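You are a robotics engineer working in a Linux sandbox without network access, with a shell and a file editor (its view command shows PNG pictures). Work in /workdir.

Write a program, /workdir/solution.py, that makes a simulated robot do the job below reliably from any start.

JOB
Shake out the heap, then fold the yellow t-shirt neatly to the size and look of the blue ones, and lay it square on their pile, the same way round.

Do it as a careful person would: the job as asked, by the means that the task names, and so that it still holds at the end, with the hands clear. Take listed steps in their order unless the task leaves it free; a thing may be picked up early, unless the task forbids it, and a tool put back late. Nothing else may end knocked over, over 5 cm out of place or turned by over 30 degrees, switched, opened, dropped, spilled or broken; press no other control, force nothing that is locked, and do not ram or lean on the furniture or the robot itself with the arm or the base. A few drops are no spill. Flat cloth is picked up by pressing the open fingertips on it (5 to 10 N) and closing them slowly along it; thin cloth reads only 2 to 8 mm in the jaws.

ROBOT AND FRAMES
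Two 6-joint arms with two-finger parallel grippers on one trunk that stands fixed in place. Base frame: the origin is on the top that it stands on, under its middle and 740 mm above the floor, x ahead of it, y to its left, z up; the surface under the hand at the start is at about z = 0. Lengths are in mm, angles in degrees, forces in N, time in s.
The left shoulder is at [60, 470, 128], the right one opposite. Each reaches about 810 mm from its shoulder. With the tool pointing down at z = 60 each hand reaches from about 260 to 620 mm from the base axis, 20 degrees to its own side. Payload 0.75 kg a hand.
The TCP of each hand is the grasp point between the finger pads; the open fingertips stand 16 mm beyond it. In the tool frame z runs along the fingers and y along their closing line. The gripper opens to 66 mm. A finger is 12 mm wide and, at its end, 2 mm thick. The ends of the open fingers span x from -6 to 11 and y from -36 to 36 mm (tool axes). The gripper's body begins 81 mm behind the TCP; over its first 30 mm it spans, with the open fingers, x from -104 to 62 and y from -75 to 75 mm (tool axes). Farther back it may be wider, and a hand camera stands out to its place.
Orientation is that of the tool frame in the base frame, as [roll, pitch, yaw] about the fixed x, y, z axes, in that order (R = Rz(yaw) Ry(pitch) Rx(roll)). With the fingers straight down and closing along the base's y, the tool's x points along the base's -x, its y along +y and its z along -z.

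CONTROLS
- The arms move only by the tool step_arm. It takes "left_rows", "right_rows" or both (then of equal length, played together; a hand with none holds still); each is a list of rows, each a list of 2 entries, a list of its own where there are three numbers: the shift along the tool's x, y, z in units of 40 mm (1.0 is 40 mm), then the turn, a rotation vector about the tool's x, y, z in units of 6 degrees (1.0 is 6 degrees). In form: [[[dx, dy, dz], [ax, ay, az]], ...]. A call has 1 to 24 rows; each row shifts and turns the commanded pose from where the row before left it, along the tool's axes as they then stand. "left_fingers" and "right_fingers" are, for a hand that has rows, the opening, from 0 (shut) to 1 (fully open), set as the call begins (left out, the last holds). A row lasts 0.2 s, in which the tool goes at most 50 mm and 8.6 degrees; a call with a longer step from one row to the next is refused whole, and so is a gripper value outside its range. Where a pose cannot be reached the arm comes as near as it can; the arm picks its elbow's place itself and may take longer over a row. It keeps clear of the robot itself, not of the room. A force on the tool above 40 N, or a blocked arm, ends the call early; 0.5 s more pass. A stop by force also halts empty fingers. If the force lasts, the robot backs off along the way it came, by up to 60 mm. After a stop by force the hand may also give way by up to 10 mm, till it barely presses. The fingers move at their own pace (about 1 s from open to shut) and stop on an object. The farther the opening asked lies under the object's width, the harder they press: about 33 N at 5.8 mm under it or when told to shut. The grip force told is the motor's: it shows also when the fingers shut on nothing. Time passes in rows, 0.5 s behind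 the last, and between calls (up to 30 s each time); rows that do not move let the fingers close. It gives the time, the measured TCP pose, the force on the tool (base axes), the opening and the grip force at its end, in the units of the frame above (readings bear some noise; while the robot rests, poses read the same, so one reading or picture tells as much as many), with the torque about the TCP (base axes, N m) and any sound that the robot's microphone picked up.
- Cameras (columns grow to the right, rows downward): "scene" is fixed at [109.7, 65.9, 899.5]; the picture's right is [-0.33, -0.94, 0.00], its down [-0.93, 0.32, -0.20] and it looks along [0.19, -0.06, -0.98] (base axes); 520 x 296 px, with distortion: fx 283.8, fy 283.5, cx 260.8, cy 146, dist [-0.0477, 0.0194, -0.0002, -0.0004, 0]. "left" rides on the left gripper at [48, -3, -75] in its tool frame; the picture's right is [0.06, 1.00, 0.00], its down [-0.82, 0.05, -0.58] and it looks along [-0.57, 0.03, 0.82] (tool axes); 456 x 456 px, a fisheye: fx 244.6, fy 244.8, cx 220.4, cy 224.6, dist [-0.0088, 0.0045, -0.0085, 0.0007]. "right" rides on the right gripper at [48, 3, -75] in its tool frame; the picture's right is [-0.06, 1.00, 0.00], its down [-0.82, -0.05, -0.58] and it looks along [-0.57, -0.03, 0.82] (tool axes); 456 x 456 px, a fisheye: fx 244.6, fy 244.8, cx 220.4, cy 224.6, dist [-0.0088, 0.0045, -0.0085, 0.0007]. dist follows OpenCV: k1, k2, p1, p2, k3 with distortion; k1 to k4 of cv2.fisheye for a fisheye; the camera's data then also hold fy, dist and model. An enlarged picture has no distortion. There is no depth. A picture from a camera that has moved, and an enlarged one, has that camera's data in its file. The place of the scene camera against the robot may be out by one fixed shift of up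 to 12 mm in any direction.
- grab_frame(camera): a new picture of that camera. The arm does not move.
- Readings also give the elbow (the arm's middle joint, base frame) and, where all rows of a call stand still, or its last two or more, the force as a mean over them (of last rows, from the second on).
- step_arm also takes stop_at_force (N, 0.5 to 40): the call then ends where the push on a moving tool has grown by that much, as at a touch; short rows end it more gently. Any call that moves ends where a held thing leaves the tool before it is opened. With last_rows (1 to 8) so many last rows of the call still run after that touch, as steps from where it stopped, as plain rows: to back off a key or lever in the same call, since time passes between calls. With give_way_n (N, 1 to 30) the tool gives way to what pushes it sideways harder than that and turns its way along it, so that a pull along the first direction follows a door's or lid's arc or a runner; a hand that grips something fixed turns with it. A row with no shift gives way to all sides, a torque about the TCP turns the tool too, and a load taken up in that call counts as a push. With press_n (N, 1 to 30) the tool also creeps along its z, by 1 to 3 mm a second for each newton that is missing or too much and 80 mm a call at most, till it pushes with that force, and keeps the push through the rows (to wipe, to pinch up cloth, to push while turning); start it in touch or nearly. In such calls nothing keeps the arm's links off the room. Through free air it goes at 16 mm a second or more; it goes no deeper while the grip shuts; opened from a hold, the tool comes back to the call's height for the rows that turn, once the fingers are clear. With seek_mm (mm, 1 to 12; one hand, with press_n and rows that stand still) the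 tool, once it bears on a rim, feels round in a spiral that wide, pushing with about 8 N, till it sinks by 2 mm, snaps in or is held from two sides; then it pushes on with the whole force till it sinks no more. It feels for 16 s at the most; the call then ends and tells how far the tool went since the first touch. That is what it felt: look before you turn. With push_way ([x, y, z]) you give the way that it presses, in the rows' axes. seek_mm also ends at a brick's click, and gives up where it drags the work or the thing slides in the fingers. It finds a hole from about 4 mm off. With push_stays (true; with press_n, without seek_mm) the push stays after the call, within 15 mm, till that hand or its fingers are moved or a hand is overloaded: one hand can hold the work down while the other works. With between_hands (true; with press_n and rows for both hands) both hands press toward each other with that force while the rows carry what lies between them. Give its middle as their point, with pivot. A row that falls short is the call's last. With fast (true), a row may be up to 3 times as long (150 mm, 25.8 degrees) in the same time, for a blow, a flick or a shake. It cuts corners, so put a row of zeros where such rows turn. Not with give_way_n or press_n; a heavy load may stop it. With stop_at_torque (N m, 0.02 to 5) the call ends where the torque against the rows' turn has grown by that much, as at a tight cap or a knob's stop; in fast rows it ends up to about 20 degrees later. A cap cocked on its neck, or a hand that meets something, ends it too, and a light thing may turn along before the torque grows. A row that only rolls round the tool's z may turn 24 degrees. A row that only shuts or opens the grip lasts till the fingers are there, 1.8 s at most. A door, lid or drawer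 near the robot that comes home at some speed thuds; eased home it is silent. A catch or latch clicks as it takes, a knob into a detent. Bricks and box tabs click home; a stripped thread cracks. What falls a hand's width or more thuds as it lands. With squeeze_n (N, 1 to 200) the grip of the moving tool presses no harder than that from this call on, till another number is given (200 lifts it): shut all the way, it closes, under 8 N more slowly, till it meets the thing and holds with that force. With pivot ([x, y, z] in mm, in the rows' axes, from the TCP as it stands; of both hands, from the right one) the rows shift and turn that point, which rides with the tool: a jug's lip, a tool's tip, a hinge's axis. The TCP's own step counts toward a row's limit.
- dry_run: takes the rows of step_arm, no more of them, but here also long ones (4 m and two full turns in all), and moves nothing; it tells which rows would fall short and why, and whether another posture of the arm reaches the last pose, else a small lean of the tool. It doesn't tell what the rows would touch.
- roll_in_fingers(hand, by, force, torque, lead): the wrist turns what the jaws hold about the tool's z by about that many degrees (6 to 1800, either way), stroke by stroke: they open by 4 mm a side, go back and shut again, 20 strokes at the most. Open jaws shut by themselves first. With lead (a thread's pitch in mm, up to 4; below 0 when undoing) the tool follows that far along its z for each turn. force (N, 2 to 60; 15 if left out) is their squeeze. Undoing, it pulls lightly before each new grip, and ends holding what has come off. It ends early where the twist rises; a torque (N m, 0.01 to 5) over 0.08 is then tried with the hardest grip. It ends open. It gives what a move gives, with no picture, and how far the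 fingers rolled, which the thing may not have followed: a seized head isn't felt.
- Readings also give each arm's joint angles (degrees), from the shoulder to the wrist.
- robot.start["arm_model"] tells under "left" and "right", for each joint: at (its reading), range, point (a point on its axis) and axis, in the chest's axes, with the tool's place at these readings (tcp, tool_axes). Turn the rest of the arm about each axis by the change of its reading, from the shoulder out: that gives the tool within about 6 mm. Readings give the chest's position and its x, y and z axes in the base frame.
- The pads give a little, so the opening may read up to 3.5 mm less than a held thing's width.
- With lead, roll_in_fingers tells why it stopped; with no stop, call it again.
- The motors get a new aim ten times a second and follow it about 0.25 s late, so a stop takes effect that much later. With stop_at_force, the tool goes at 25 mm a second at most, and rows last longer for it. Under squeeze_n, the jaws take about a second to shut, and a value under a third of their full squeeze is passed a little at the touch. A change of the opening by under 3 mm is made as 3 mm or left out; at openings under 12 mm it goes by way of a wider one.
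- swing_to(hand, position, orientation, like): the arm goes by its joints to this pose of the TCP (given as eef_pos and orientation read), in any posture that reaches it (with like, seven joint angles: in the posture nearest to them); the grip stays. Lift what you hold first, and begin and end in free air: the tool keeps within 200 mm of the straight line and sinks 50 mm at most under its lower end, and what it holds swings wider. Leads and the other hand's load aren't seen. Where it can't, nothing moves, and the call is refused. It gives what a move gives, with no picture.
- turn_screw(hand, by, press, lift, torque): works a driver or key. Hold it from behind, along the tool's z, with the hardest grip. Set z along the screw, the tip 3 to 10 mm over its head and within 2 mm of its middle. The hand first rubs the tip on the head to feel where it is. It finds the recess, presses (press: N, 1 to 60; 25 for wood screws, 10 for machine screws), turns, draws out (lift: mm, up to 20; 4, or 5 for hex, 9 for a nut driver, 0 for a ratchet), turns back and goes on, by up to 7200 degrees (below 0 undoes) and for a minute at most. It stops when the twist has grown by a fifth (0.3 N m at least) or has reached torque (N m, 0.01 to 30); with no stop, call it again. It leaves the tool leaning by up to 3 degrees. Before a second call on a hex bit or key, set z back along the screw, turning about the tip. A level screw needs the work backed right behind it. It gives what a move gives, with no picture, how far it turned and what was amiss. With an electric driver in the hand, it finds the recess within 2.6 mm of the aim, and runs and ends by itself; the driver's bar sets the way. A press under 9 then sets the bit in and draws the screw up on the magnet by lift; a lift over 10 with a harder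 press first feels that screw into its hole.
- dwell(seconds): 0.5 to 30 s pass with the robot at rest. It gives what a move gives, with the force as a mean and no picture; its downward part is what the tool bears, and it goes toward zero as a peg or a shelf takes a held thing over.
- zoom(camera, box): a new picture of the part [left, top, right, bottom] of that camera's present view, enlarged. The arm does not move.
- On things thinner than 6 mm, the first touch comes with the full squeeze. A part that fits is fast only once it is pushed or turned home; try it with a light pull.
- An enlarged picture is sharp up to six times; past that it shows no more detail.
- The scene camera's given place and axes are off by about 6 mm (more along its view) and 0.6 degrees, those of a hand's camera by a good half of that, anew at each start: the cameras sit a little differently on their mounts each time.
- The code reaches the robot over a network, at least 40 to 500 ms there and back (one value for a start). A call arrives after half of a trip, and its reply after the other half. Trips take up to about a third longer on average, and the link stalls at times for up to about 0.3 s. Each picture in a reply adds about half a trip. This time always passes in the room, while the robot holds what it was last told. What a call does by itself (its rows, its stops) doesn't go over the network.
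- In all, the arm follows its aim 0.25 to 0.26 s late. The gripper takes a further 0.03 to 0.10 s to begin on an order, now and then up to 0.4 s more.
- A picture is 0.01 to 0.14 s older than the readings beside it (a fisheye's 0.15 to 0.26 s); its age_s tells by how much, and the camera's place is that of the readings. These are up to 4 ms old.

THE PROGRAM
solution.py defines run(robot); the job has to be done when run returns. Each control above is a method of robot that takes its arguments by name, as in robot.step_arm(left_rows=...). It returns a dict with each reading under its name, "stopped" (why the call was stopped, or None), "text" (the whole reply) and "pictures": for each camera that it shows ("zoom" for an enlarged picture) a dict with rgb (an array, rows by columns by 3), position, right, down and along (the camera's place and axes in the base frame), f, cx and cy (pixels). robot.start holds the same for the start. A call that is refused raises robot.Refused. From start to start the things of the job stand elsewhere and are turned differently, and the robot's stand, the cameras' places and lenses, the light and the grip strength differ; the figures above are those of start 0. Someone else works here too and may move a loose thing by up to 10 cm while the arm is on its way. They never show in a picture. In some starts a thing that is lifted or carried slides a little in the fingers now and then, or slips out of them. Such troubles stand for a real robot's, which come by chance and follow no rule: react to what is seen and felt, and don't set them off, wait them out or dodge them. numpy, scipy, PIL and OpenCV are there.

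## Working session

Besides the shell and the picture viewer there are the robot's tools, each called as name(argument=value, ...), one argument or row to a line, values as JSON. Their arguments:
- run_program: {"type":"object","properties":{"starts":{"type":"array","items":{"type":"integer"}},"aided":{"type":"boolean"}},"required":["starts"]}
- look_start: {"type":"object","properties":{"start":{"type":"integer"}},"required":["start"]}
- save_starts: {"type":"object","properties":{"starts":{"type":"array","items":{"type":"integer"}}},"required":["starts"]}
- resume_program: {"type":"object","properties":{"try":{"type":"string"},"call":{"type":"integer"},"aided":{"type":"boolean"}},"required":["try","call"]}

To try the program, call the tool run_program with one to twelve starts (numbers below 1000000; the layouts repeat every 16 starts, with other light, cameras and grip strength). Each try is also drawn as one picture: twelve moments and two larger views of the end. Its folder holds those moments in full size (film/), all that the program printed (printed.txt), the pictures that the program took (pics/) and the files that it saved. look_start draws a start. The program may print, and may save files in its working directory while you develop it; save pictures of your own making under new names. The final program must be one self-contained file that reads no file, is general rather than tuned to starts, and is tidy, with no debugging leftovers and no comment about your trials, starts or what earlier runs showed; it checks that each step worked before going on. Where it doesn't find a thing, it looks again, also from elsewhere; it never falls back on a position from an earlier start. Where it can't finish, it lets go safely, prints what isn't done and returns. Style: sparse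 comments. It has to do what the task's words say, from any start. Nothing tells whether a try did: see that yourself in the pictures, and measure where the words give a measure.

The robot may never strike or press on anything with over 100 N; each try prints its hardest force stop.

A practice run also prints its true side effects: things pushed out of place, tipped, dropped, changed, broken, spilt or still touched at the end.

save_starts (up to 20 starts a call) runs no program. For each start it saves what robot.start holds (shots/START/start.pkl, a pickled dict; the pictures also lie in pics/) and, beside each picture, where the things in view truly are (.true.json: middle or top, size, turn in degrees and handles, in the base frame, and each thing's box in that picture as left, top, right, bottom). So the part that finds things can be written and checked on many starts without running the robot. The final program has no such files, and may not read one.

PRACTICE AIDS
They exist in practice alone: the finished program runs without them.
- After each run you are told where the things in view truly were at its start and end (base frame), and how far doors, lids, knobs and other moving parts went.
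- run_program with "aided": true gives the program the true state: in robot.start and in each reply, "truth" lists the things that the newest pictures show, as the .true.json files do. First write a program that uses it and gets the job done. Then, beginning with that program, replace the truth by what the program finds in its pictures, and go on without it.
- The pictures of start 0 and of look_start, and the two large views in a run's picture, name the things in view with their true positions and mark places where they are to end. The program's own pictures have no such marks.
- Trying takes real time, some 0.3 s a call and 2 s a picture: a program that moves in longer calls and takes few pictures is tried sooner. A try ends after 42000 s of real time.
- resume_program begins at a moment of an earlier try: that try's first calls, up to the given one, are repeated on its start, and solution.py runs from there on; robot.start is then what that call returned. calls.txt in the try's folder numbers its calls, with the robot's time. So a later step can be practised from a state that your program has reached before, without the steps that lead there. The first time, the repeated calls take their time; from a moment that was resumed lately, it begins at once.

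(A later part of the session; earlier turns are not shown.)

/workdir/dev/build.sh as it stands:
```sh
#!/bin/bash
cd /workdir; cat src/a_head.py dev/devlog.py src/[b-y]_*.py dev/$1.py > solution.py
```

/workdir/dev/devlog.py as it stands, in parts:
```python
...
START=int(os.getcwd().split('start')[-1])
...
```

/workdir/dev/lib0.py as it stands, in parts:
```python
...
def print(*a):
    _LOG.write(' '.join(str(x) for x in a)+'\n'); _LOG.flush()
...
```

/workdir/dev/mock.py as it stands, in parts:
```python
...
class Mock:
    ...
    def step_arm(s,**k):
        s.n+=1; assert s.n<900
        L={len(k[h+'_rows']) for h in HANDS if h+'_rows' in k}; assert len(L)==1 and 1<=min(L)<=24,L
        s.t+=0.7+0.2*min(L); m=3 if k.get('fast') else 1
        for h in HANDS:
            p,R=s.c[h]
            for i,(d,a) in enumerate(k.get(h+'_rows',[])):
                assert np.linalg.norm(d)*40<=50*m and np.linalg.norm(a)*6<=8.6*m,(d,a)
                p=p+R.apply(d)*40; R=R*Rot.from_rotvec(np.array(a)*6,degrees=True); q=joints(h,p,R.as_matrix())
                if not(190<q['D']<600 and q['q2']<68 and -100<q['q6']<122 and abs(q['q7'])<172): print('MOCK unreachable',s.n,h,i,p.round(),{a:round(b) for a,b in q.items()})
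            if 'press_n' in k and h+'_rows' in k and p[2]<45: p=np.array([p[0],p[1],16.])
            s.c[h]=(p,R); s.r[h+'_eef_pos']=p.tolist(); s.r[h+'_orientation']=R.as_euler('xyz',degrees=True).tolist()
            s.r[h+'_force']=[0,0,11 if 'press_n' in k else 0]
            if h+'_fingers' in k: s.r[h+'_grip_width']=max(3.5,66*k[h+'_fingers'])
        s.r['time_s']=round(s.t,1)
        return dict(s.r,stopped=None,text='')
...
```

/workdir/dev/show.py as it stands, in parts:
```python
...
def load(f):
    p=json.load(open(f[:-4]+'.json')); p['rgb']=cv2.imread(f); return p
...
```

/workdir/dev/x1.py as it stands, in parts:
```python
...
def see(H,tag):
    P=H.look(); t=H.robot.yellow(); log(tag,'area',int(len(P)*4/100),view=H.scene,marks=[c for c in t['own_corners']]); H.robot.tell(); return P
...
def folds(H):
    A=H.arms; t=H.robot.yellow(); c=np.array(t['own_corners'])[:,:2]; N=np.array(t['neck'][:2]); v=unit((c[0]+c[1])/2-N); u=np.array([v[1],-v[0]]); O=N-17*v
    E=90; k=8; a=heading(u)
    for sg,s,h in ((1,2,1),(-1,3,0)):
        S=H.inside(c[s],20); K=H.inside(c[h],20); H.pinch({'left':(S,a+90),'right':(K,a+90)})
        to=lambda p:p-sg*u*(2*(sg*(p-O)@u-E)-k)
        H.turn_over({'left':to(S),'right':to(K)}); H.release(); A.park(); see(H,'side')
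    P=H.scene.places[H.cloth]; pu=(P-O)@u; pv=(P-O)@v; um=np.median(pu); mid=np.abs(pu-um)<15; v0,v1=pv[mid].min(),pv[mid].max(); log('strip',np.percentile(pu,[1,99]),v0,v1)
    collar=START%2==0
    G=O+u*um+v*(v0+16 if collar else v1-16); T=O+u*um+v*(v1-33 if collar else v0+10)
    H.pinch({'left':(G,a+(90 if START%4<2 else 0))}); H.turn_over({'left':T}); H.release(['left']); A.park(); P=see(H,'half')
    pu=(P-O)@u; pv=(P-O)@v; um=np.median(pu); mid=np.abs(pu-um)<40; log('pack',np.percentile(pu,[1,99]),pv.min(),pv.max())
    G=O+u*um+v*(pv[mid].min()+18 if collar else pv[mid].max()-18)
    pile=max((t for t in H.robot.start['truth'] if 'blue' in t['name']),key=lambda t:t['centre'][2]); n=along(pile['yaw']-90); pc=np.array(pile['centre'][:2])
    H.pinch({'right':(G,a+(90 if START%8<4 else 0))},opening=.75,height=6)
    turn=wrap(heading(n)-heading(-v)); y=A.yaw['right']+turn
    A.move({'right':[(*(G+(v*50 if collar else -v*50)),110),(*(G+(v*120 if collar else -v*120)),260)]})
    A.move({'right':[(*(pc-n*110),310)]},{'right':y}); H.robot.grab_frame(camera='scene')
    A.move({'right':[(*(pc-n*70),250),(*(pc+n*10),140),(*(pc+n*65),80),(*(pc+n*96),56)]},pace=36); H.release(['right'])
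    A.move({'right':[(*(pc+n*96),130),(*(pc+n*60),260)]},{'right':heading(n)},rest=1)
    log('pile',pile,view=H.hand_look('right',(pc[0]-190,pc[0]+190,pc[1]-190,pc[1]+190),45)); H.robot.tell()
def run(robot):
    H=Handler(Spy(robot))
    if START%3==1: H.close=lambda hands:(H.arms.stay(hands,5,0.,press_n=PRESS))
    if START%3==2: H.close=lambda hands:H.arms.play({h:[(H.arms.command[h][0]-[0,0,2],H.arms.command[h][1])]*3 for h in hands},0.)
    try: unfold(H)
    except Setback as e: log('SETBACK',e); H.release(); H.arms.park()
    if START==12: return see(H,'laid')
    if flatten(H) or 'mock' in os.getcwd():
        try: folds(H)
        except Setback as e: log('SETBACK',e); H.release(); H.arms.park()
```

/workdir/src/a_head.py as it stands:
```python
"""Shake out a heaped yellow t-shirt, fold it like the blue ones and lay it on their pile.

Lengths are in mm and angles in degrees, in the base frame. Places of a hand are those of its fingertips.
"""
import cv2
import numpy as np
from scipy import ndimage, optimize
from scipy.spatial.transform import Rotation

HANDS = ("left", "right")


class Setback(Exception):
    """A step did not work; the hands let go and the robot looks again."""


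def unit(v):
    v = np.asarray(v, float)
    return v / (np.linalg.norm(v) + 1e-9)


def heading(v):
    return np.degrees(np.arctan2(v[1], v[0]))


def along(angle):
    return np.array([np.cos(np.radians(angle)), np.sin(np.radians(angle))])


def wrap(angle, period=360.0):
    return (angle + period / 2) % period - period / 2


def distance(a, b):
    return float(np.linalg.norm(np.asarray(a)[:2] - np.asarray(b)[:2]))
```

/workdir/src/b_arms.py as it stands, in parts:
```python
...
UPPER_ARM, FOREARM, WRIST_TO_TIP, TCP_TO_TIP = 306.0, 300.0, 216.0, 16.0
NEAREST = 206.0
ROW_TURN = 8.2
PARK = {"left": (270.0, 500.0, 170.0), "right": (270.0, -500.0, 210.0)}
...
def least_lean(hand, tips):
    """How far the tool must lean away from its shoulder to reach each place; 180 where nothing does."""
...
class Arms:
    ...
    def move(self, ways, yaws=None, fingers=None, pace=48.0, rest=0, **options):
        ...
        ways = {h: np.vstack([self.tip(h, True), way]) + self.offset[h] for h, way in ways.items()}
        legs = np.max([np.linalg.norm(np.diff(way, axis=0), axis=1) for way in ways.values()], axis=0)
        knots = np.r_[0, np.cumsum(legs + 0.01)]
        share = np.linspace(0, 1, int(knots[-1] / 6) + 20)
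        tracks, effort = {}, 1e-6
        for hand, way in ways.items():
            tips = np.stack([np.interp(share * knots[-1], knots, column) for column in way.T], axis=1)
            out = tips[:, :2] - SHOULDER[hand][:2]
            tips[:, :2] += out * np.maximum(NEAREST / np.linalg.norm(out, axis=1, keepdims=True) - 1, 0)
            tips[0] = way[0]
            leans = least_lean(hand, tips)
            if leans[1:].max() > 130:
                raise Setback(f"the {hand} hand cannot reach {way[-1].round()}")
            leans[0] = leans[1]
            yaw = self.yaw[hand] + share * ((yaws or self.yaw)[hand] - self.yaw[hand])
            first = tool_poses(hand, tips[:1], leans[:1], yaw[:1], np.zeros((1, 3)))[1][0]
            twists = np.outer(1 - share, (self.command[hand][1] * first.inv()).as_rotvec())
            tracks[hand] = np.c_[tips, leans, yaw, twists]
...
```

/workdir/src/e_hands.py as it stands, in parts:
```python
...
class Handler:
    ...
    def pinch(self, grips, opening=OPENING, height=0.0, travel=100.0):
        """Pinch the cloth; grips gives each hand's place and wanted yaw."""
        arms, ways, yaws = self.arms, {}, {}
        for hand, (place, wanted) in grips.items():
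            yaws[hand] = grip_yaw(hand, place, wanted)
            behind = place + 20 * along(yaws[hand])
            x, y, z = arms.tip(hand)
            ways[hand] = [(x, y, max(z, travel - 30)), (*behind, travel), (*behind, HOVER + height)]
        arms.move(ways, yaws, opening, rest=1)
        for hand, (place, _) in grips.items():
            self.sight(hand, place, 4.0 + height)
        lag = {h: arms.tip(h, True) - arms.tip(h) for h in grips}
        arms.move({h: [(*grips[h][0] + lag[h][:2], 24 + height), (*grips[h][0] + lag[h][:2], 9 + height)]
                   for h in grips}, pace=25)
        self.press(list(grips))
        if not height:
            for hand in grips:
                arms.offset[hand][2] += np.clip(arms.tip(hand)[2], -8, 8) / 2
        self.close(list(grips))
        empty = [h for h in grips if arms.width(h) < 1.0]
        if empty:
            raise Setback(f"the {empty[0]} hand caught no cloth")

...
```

View /workdir/tmp/m.png

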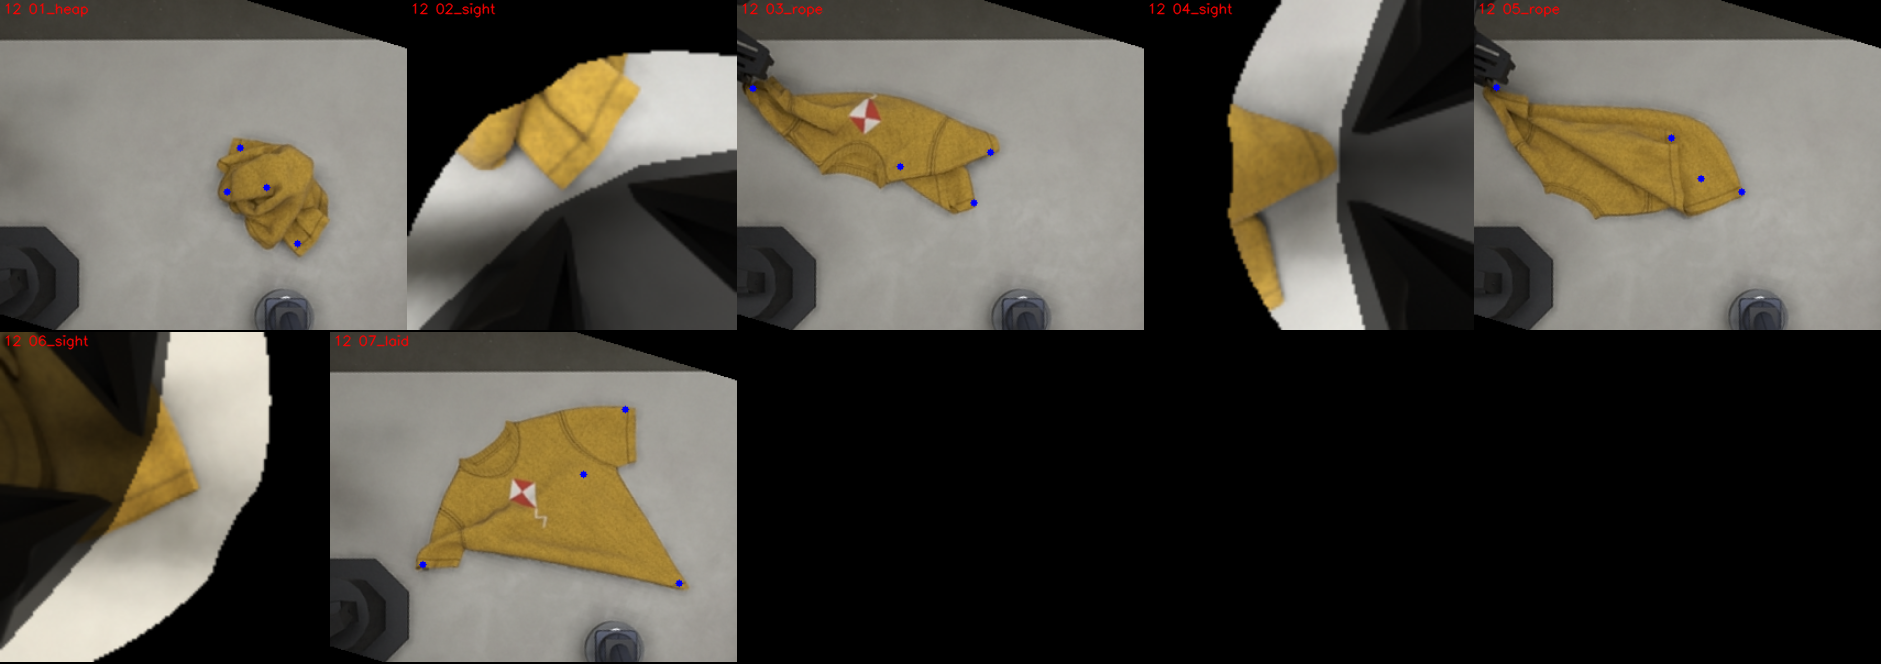

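```bash
cd /workdir; python3 - <<'EOF'
s=open('src/e_hands.py').read()
s=s.replace("behind = place + 30 * along(yaws[hand]) * (least_lean(hand, [*place + 30 * along(yaws[hand]), 8])[0] < 25)","behind = place + 20 * along(yaws[hand])")
s=s.replace("18 + height), (*grips[h][0] + lag[h][:2], 8 + height)","24 + height), (*grips[h][0] + lag[h][:2], 9 + height)")
open('src/e_hands.py','w').write(s)
EOF
dev/build.sh x1; for s in 1 2 3; do python3 dev/mock.py $s; done; grep -c SETBACK tmp/mock_start*/log.txt; tail -22 tmp/mock_start2/log.txt | cut -c1-150
```

```text
mock done 144 calls 359 s; cpu 1.7
mock done 144 calls 357 s; cpu 1.5
mock done 144 calls 353 s; cpu 1.5
tmp/mock_start0/log.txt:0
tmp/mock_start1/log.txt:0
tmp/mock_start2/log.txt:0
tmp/mock_start3/log.txt:0
<v37> sight left [ 272. -111.] [-10.   8.] 0.76 [-6. -4.  0.]
  [167 t=326.6 +0] 2r  L[ 265 -112   25] F[0 0 0] w39.6 g0.0 
  [168 t=328.1 +0] 4r P L[ 265 -112   16] F[ 0  0 11] w39.6 g0.0 
  [169 t=329.4 +0] 3r  L[ 265 -112   14] F[0 0 0] w3.5 g0.0 
  [170 t=331.5 +0] 7r  L[292  37  32] F[0 0 0] w3.5 g0.0 
  [171 t=332.4 +0] 1r  L[292  37  32] F[0 0 0] w39.6 g0.0 
  [172 t=335.5 +0] 12r  L[264 496 186] F[0 0 0] w39.6 g0.0 
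<v38> half area 296
    truth {'own_corners': [[270, 46, 1], [278, -26, 1], [176, -82, 1], [351, 22, 1]], 'neck': [252, -117, 5], 'lies_open': 0.21, 'top_z': 111, 'corner
pack [-74.68083961 106.59917654] 9.419976864119619 224.84159649925815
  [174 t=338.6 +0] 12r  R[244 -68  56] F[0 0 0] w49.5 g0.1 
<v39> sight right [ 272. -110.] [0. 6.] 0.967 [-32.  22.   0.]
  [176 t=339.7 +0] 2r  R[240 -94  31] F[0 0 0] w49.5 g0.1 
  [177 t=341.2 +0] 4r P R[240 -94  16] F[ 0  0 11] w49.5 g0.1 
  [178 t=342.5 +0] 3r  R[240 -94  14] F[0 0 0] w3.5 g0.1 
  [179 t=344.6 +0] 7r  R[259  20 275] F[0 0 0] w3.5 g0.1 
  [180 t=348.5 +0] 16r  R[ 228 -351  326] F[0 0 0] w3.5 g0.1 
  [182 t=351.0 +0] 9r  R[ 360 -302   72] F[0 0 0] w3.5 g0.1 
  [183 t=351.9 +0] 1r  R[ 360 -302   72] F[0 0 0] w39.6 g0.1 
  [184 t=357.0 +0] 22r  R[ 327 -318  276] F[0 0 0] w39.6 g0.1 
<v40> pile {'name': 'folded blue t-shirt', 'centre': [305.0, -359.0, 31.0], 'size': [189.0, 229.0, 21.0], 'yaw': 115.0, 'tilt': 0, 'foot_top_z': [21.0
    truth {'own_corners': [[270, 46, 1], [278, -26, 1], [176, -82, 1], [351, 22, 1]], 'neck': [252, -117, 5], 'lies_open': 0.21, 'top_z': 111, 'corner
```

```bash
cd /workdir; cat > tmp/a.py <<'EOF'
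import pickle,json,numpy as np,glob
st=pickle.load(open('shots/0/start.pkl','rb')); print([ (j['range']) for j in st['arm_model']['right']['joints']] if 'joints' in st['arm_model']['right'] else st['arm_model']['right'])
for s in range(32):
    T=[t for f in glob.glob(f'shots/{s}/pics/*.true.json') for t in json.load(open(f))['things'] if 'blue' in t['name']]
    if not T: print(s,'none'); continue
    t=max(T,key=lambda t:t['centre'][2]); c=np.array(t['centre'][:2]); a=np.radians(t['yaw']-90); n=np.array([np.cos(a),np.sin(a)]); S=np.array([60,-470])
    if s<16 or s in (18,21): print(s,c,t['yaw'],t['centre'][2],'rho near/mid/far',[int(np.linalg.norm(c+k*n-S)) for k in(-114,0,100)])
EOF
python3 tmp/a.py
```

```text
{'at': [51.36, 14.57, 0.0, 62.69, 0.09, 104.07, 50.82], 'range': [[-175.0, 175.0], [-104.0, 70.0], [0.0, 0.0], [2.0, 178.0], [-175.0, 175.0], [-105.0, 126.0], [-175.0, 175.0]], 'point': [[60.0, -470.0, -48.0], [60.0, -470.0, 0.0], [60.0, -470.0, 0.0], [143.1, -366.0, 275.4], [265.0, -213.7, 319.5], [325.9, -137.5, 341.5], [324.2, -139.3, 236.8]], 'axis': [[0.0, 0.0, 1.0], [-0.7811, 0.6245, 0.0], [0.0, 0.0, 0.0], [-0.7811, 0.6245, 0.0], [0.6091, 0.7618, 0.2204], [-0.7813, 0.6242, 0.0015], [-0.0157, -0.0172, -0.9997]], 'slides': [False, False, False, False, False, False, False], 'tcp': [322.8, -140.9, 141.8], 'tool_axes': [[-0.9998, -0.0088, 0.0151], [-0.0091, 0.9998, -0.0171], [-0.0149, -0.0172, -0.9997]]}
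0 [ 310. -349.] 93.0 31.0 rho near/mid/far [178, 277, 371]
1 [ 339. -425.] 81.0 31.0 rho near/mid/far [177, 282, 378]
2 [ 305. -359.] 115.0 31.0 rho near/mid/far [154, 268, 368]
3 [ 325. -299.] 111.0 31.0 rho near/mid/far [205, 315, 413]
4 [ 308. -346.] 117.0 31.0 rho near/mid/far [163, 277, 377]
5 [ 330. -344.] 85.0 31.0 rho near/mid/far [207, 297, 387]
6 [ 305. -332.] 66.0 31.0 rho near/mid/far [232, 281, 350]
7 [ 304. -425.] 100.0 31.0 rho near/mid/far [134, 248, 348]
8 [ 268. -294.] 123.0 31.0 rho near/mid/far [160, 272, 371]
9 [ 307. -360.] 86.0 31.0 rho near/mid/far [177, 270, 361]
10 [ 283. -318.] 118.0 31.0 rho near/mid/far [157, 269, 369]
11 [ 316. -422.] 79.0 31.0 rho near/mid/far [160, 260, 355]
12 [ 323. -369.] 72.0 31.0 rho near/mid/far [206, 281, 364]
13 [ 273. -326.] 93.0 31.0 rho near/mid/far [169, 257, 346]
14 [ 325. -353.] 88.0 31.0 rho near/mid/far [193, 289, 382]
15 [ 254. -301.] 86.0 31.0 rho near/mid/far [194, 257, 335]
18 [ 305. -359.] 115.0 31.0 rho near/mid/far [154, 268, 368]
21 [ 330. -344.] 85.0 31.0 rho near/mid/far [207, 297, 387]
```

```bash
cd /workdir; python3 - <<'EOF'
s=open('src/b_arms.py').read()
s=s.replace("NEAREST = 206.0\n","")
s=s.replace("""            tips[:, :2] += out * np.maximum(NEAREST / np.linalg.norm(out, axis=1, keepdims=True) - 1, 0)
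""","""            nearest = np.interp(tips[:, 2:], (0, 120, 260), (202, 175, 130))
            tips[:, :2] += out * np.maximum(nearest / np.linalg.norm(out, axis=1, keepdims=True) - 1, 0)
""")
open('src/b_arms.py','w').write(s)
s=open('dev/x1.py').read()
s=s.replace("[(*(pc-n*110),310)]","[(*(pc-n*125),290)]")
s=s.replace("[(*(pc-n*70),250),(*(pc+n*10),140),(*(pc+n*65),80),(*(pc+n*96),56)]","[(*(pc-n*105),258),(*(pc-n*45),232),(*(pc+n*20),175),(*(pc+n*70),110),(*(pc+n*96),56)]")
s=s.replace("    if START==12: return see(H,'laid')\n","")
open('dev/x1.py','w').write(s)
s=open('dev/mock.py').read(); s=s.replace("190<q['D']","170<q['D']"); open('dev/mock.py','w').write(s)
EOF
dev/build.sh x1; for s in 7 1; do python3 dev/mock.py $s; done
```

```text
mock done 144 calls 359 s; cpu 1.7
mock done 144 calls 359 s; cpu 1.6
```

run_program(
  starts=[0,2,3,4,5,7,8,9,10,12,13,15],
  aided=true,
)

```text
start 0: the program ran to its end; ended at 244 s after 110 calls; force stops 0; side effects: none; picture: runs/014_start0/film.png
truly, at the start (base frame, mm): yellow t-shirt middle [224.0, 17.0, 32.0], its own corners (two of the hem, then the upper outer ends) [[220.0, 96.0, 1.0], [228.0, 24.0, 1.0], [126.0, -32.0, 1.0], [301.0, 72.0, 1.0]], the middle of its top edge [202.0, -67.0, 5.0], 21% lying open; folded blue t-shirt middle [310.0, -349.0, 31.0], turned 93.0 degrees; folded blue t-shirt middle [298.0, -355.0, 10.0], turned 91.0 degrees
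truly, at the end (base frame, mm): yellow t-shirt middle [201.0, 94.0, 5.0], its own corners (two of the hem, then the upper outer ends) [[116.0, -112.0, 9.0], [334.0, -131.0, 2.0], [431.0, 182.0, 4.0], [32.0, 240.0, 19.0]], the middle of its top edge [204.0, 289.0, 2.0], 88% lying open; folded blue t-shirt middle [310.0, -349.0, 31.0], turned 93.0 degrees; folded blue t-shirt middle [298.0, -355.0, 10.0], turned 91.0 degrees

start 2: the program ran to its end; ended at 264 s after 137 calls; force stops 0; side effects: none; picture: runs/014_start2/film.png
truly, at the start (base frame, mm): yellow t-shirt middle [274.0, -33.0, 32.0], its own corners (two of the hem, then the upper outer ends) [[270.0, 46.0, 1.0], [278.0, -26.0, 1.0], [176.0, -82.0, 1.0], [351.0, 22.0, 1.0]], the middle of its top edge [252.0, -117.0, 5.0], 21% lying open; folded blue t-shirt middle [305.0, -359.0, 31.0], turned 115.0 degrees; folded blue t-shirt middle [298.0, -365.0, 10.0], turned 112.0 degrees
truly, at the end (base frame, mm): yellow t-shirt middle [210.0, 93.0, 4.0], its own corners (two of the hem, then the upper outer ends) [[352.0, -132.0, 12.0], [81.0, -121.0, 15.0], [22.0, 204.0, 17.0], [459.0, 188.0, 3.0]], the middle of its top edge [217.0, 290.0, 2.0], 95% lying open; folded blue t-shirt middle [305.0, -359.0, 31.0], turned 115.0 degrees; folded blue t-shirt middle [298.0, -365.0, 10.0], turned 112.0 degrees

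start 3: the program ran to its end; ended at 117 s after 62 calls; force stops 0; side effects: none; picture: runs/014_start3/film.png
truly, at the start (base frame, mm): yellow t-shirt middle [224.0, 17.0, 32.0], its own corners (two of the hem, then the upper outer ends) [[220.0, 96.0, 1.0], [228.0, 24.0, 1.0], [126.0, -32.0, 1.0], [301.0, 72.0, 1.0]], the middle of its top edge [202.0, -67.0, 5.0], 21% lying open; folded blue t-shirt middle [325.0, -299.0, 31.0], turned 111.0 degrees; folded blue t-shirt middle [317.0, -307.0, 10.0], turned 108.0 degrees
truly, at the end (base frame, mm): yellow t-shirt middle [237.0, 107.0, 5.0], its own corners (two of the hem, then the upper outer ends) [[452.0, 248.0, 12.0], [420.0, -55.0, 2.0], [126.0, -137.0, 7.0], [190.0, 345.0, 24.0]], the middle of its top edge [228.0, 101.0, 6.0], 73% lying open; folded blue t-shirt middle [325.0, -299.0, 31.0], turned 111.0 degrees; folded blue t-shirt middle [317.0, -307.0, 10.0], turned 108.0 degrees

start 4: the program crashed; ended at 116 s after 47 calls; force stops 0; side effects: small tee is still touched; picture: runs/014_start4/film.png
truly, at the start (base frame, mm): yellow t-shirt middle [202.0, 20.0, 35.0], its own corners (two of the hem, then the upper outer ends) [[158.0, 27.0, 1.0], [208.0, 47.0, 2.0], [318.0, 29.0, 1.0], [162.0, -38.0, 1.0]], the middle of its top edge [232.0, 19.0, 56.0], 18% lying open; folded blue t-shirt middle [308.0, -346.0, 31.0], turned 117.0 degrees; folded blue t-shirt middle [302.0, -351.0, 10.0], turned 114.0 degrees
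truly, at the end (base frame, mm): yellow t-shirt middle [359.0, 374.0, 21.0], its own corners (two of the hem, then the upper outer ends) [[374.0, 284.0, 2.0], [404.0, 372.0, 6.0], [430.0, 305.0, 1.0], [443.0, 484.0, 14.0]], the middle of its top edge [305.0, 289.0, 22.0], 21% lying open
Traceback (most recent call last):
  File "solution.py", line 473, in flatten
    H.trail(H.inside(c[s]) if exposed(H,C[s]) else H.inside(protrusion(H)),False); diagonal(H)
                                                                                   ~~~~~~~~^^^
  File "solution.py", line 446, in diagonal
    a0=heading(a[:2]-e); H.pinch({'right':(e,a0)})
                         ~~~~~~~^^^^^^^^^^^^^^^^^^
  File "solution.py", line 375, in pinch
    self.close(list(grips))
    ~~~~~~~~~~^^^^^^^^^^^^^
  File "solution.py", line 499, in <lambda>
    if START%3==1: H.close=lambda hands:(H.arms.stay(hands,5,0.,press_n=PRESS))
                                         ~~~~~~~~~~~^^^^^^^^^^^^^^^^^^^^^^^^^^
  File "solution.py", line 154, in stay
    self.play({h: [self.command[h]] * rows for h in hands}, fingers, **options)
    ~~~~~~~~~^^^^^^^^^^^^^^^^^^^^^^^^^^^^^^^^^^^^^^^^^^^^^^^^^^^^^^^^^^^^^^^^^^
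  File "solution.py", line 145, in play
    raise Setback(trouble)
<run_path>.Setback: right hand out of reach, approached as far as the arm can

During handling of the above exception, another exception occurred:

Traceback (most recent call last):
  File "solution.py", line 503, in run
    if flatten(H) or 'mock' in os.getcwd():
       ~~~~~~~^^^
  File "solution.py", line 475, in flatten
    log('SETBACK',e); H.release(); A.park()
                                   ~~~~~~^^
  File "solution.py", line 202, in park
    self.move(ways, {"left": -30.0, "right": 30.0})
    ~~~~~~~~~^^^^^^^^^^^^^^^^^^^^^^^^^^^^^^^^^^^^^^
  File "solution.py", line 171, in move
    raise Setback(f"the {hand} hand cannot reach {way[-1].round()}")
<run_path>.Setback: the right hand cannot reach [ 270. -506.  219.]

start 5: the program ran to its end; ended at 301 s after 135 calls; force stops 0; side effects: none; picture: runs/014_start5/film.png
truly, at the start (base frame, mm): yellow t-shirt middle [202.0, 20.0, 35.0], its own corners (two of the hem, then the upper outer ends) [[158.0, 27.0, 1.0], [208.0, 47.0, 2.0], [318.0, 29.0, 1.0], [162.0, -38.0, 1.0]], the middle of its top edge [232.0, 19.0, 56.0], 18% lying open; folded blue t-shirt middle [330.0, -344.0, 31.0], turned 85.0 degrees; folded blue t-shirt middle [320.0, -343.0, 10.0], turned 83.0 degrees
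truly, at the end (base frame, mm): yellow t-shirt middle [228.0, 97.0, 5.0], its own corners (two of the hem, then the upper outer ends) [[408.0, -57.0, 2.0], [440.0, 241.0, 3.0], [164.0, 331.0, 27.0], [115.0, -147.0, 15.0]], the middle of its top edge [217.0, 94.0, 6.0], 73% lying open; folded blue t-shirt middle [330.0, -344.0, 31.0], turned 85.0 degrees; folded blue t-shirt middle [320.0, -343.0, 10.0], turned 83.0 degrees

start 7: the program ran to its end; ended at 322 s after 134 calls; force stops 0; side effects: none; picture: runs/014_start7/film.png
truly, at the start (base frame, mm): yellow t-shirt middle [256.0, -27.0, 32.0], its own corners (two of the hem, then the upper outer ends) [[260.0, -106.0, 1.0], [252.0, -34.0, 1.0], [354.0, 22.0, 1.0], [179.0, -82.0, 1.0]], the middle of its top edge [278.0, 57.0, 5.0], 21% lying open; folded blue t-shirt middle [304.0, -425.0, 31.0], turned 100.0 degrees; folded blue t-shirt middle [293.0, -437.0, 10.0], turned 98.0 degrees
truly, at the end (base frame, mm): yellow t-shirt middle [210.0, 124.0, 9.0], its own corners (two of the hem, then the upper outer ends) [[126.0, -107.0, 12.0], [402.0, -48.0, 2.0], [319.0, 225.0, 4.0], [23.0, 228.0, 24.0]], the middle of its top edge [210.0, 269.0, 19.0], 74% lying open; folded blue t-shirt middle [304.0, -425.0, 31.0], turned 100.0 degrees; folded blue t-shirt middle [293.0, -437.0, 10.0], turned 98.0 degrees

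start 8: the program ran to its end; ended at 245 s after 126 calls; force stops 0; side effects: small tee is still touched; picture: runs/014_start8/film.png
truly, at the start (base frame, mm): yellow t-shirt middle [252.0, 20.0, 35.0], its own corners (two of the hem, then the upper outer ends) [[208.0, 27.0, 1.0], [258.0, 47.0, 2.0], [368.0, 29.0, 1.0], [212.0, -38.0, 1.0]], the middle of its top edge [282.0, 19.0, 56.0], 18% lying open; folded blue t-shirt middle [268.0, -294.0, 31.0], turned 123.0 degrees; folded blue t-shirt middle [263.0, -299.0, 10.0], turned 120.0 degrees
truly, at the end (base frame, mm): yellow t-shirt middle [169.0, 98.0, 9.0], its own corners (two of the hem, then the upper outer ends) [[338.0, -78.0, 5.0], [108.0, -92.0, 8.0], [51.0, 223.0, 24.0], [277.0, 154.0, 1.0]], the middle of its top edge [204.0, 251.0, 2.0], 70% lying open; folded blue t-shirt middle [268.0, -294.0, 31.0], turned 123.0 degrees; folded blue t-shirt middle [263.0, -299.0, 10.0], turned 120.0 degrees

start 9: the program ran to its end; ended at 264 s after 116 calls; force stops 0; side effects: none; picture: runs/014_start9/film.png
truly, at the start (base frame, mm): yellow t-shirt middle [252.0, -30.0, 35.0], its own corners (two of the hem, then the upper outer ends) [[208.0, -23.0, 1.0], [258.0, -3.0, 2.0], [368.0, -21.0, 1.0], [212.0, -88.0, 1.0]], the middle of its top edge [282.0, -31.0, 56.0], 18% lying open; folded blue t-shirt middle [307.0, -360.0, 31.0], turned 86.0 degrees; folded blue t-shirt middle [297.0, -359.0, 10.0], turned 84.0 degrees
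truly, at the end (base frame, mm): yellow t-shirt middle [225.0, 82.0, 5.0], its own corners (two of the hem, then the upper outer ends) [[368.0, -134.0, 2.0], [110.0, -120.0, 6.0], [24.0, 212.0, 16.0], [462.0, 168.0, 1.0]], the middle of its top edge [221.0, 272.0, 2.0], 91% lying open; folded blue t-shirt middle [307.0, -360.0, 31.0], turned 86.0 degrees; folded blue t-shirt middle [297.0, -359.0, 10.0], turned 84.0 degrees

start 10: the program ran to its end; ended at 332 s after 140 calls; force stops 0; side effects: none; picture: runs/014_start10/film.png
truly, at the start (base frame, mm): yellow t-shirt middle [202.0, 20.0, 35.0], its own corners (two of the hem, then the upper outer ends) [[158.0, 27.0, 1.0], [208.0, 47.0, 2.0], [318.0, 29.0, 1.0], [162.0, -38.0, 1.0]], the middle of its top edge [232.0, 19.0, 56.0], 18% lying open; folded blue t-shirt middle [283.0, -318.0, 31.0], turned 118.0 degrees; folded blue t-shirt middle [276.0, -323.0, 10.0], turned 115.0 degrees
truly, at the end (base frame, mm): yellow t-shirt middle [229.0, 113.0, 5.0], its own corners (two of the hem, then the upper outer ends) [[89.0, -144.0, 7.0], [305.0, 64.0, 2.0], [135.0, 375.0, 12.0], [420.0, -26.0, 3.0]], the middle of its top edge [351.0, 229.0, 2.0], 69% lying open; folded blue t-shirt middle [283.0, -318.0, 31.0], turned 118.0 degrees; folded blue t-shirt middle [276.0, -323.0, 10.0], turned 115.0 degrees

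start 12: the program ran to its end; ended at 258 s after 109 calls; force stops 0; side effects: none; picture: runs/014_start12/film.png
truly, at the start (base frame, mm): yellow t-shirt middle [224.0, 17.0, 32.0], its own corners (two of the hem, then the upper outer ends) [[220.0, 96.0, 1.0], [228.0, 24.0, 1.0], [126.0, -32.0, 1.0], [301.0, 72.0, 1.0]], the middle of its top edge [202.0, -67.0, 5.0], 21% lying open; folded blue t-shirt middle [323.0, -369.0, 31.0], turned 72.0 degrees; folded blue t-shirt middle [313.0, -370.0, 10.0], turned 69.0 degrees
truly, at the end (base frame, mm): yellow t-shirt middle [361.0, -370.0, 60.0], its own corners (two of the hem, then the upper outer ends) [[188.0, -360.0, 57.0], [256.0, -312.0, 66.0], [357.0, -374.0, 68.0], [387.0, -389.0, 51.0]], the middle of its top edge [299.0, -337.0, 66.0], 26% lying open; folded blue t-shirt middle [323.0, -369.0, 31.0], turned 72.0 degrees; folded blue t-shirt middle [313.0, -370.0, 10.0], turned 69.0 degrees

start 13: the program ran to its end; ended at 324 s after 135 calls; force stops 0; side effects: none; picture: runs/014_start13/film.png
truly, at the start (base frame, mm): yellow t-shirt middle [274.0, 17.0, 32.0], its own corners (two of the hem, then the upper outer ends) [[270.0, 96.0, 1.0], [278.0, 24.0, 1.0], [176.0, -32.0, 1.0], [351.0, 72.0, 1.0]], the middle of its top edge [252.0, -67.0, 5.0], 21% lying open; folded blue t-shirt middle [273.0, -326.0, 31.0], turned 93.0 degrees; folded blue t-shirt middle [261.0, -332.0, 10.0], turned 90.0 degrees
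truly, at the end (base frame, mm): yellow t-shirt middle [253.0, 83.0, 9.0], its own corners (two of the hem, then the upper outer ends) [[311.0, 28.0, 2.0], [99.0, -133.0, 10.0], [413.0, -67.0, 1.0], [183.0, 347.0, 6.0]], the middle of its top edge [377.0, 189.0, 2.0], 64% lying open; folded blue t-shirt middle [273.0, -326.0, 31.0], turned 93.0 degrees; folded blue t-shirt middle [261.0, -332.0, 10.0], turned 90.0 degrees

start 15: the program ran to its end; ended at 323 s after 138 calls; force stops 0; side effects: none; picture: runs/014_start15/film.png
truly, at the start (base frame, mm): yellow t-shirt middle [228.0, 20.0, 35.0], its own corners (two of the hem, then the upper outer ends) [[272.0, 13.0, 1.0], [222.0, -7.0, 2.0], [112.0, 10.0, 1.0], [268.0, 78.0, 1.0]], the middle of its top edge [198.0, 21.0, 56.0], 18% lying open; folded blue t-shirt middle [254.0, -301.0, 31.0], turned 86.0 degrees; folded blue t-shirt middle [244.0, -301.0, 10.0], turned 84.0 degrees
truly, at the end (base frame, mm): yellow t-shirt middle [220.0, 86.0, 10.0], its own corners (two of the hem, then the upper outer ends) [[170.0, 337.0, 37.0], [319.0, 146.0, 1.0], [119.0, -142.0, 23.0], [415.0, 124.0, 4.0]], the middle of its top edge [232.0, -64.0, 2.0], 47% lying open; folded blue t-shirt middle [254.0, -301.0, 31.0], turned 86.0 degrees; folded blue t-shirt middle [244.0, -301.0, 10.0], turned 84.0 degrees
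```

```bash
cd /workdir; python3 dev/vs.py last all 'laid|side|half|pile' 160 : r
```

```text
(1944, 1539, 3)
```

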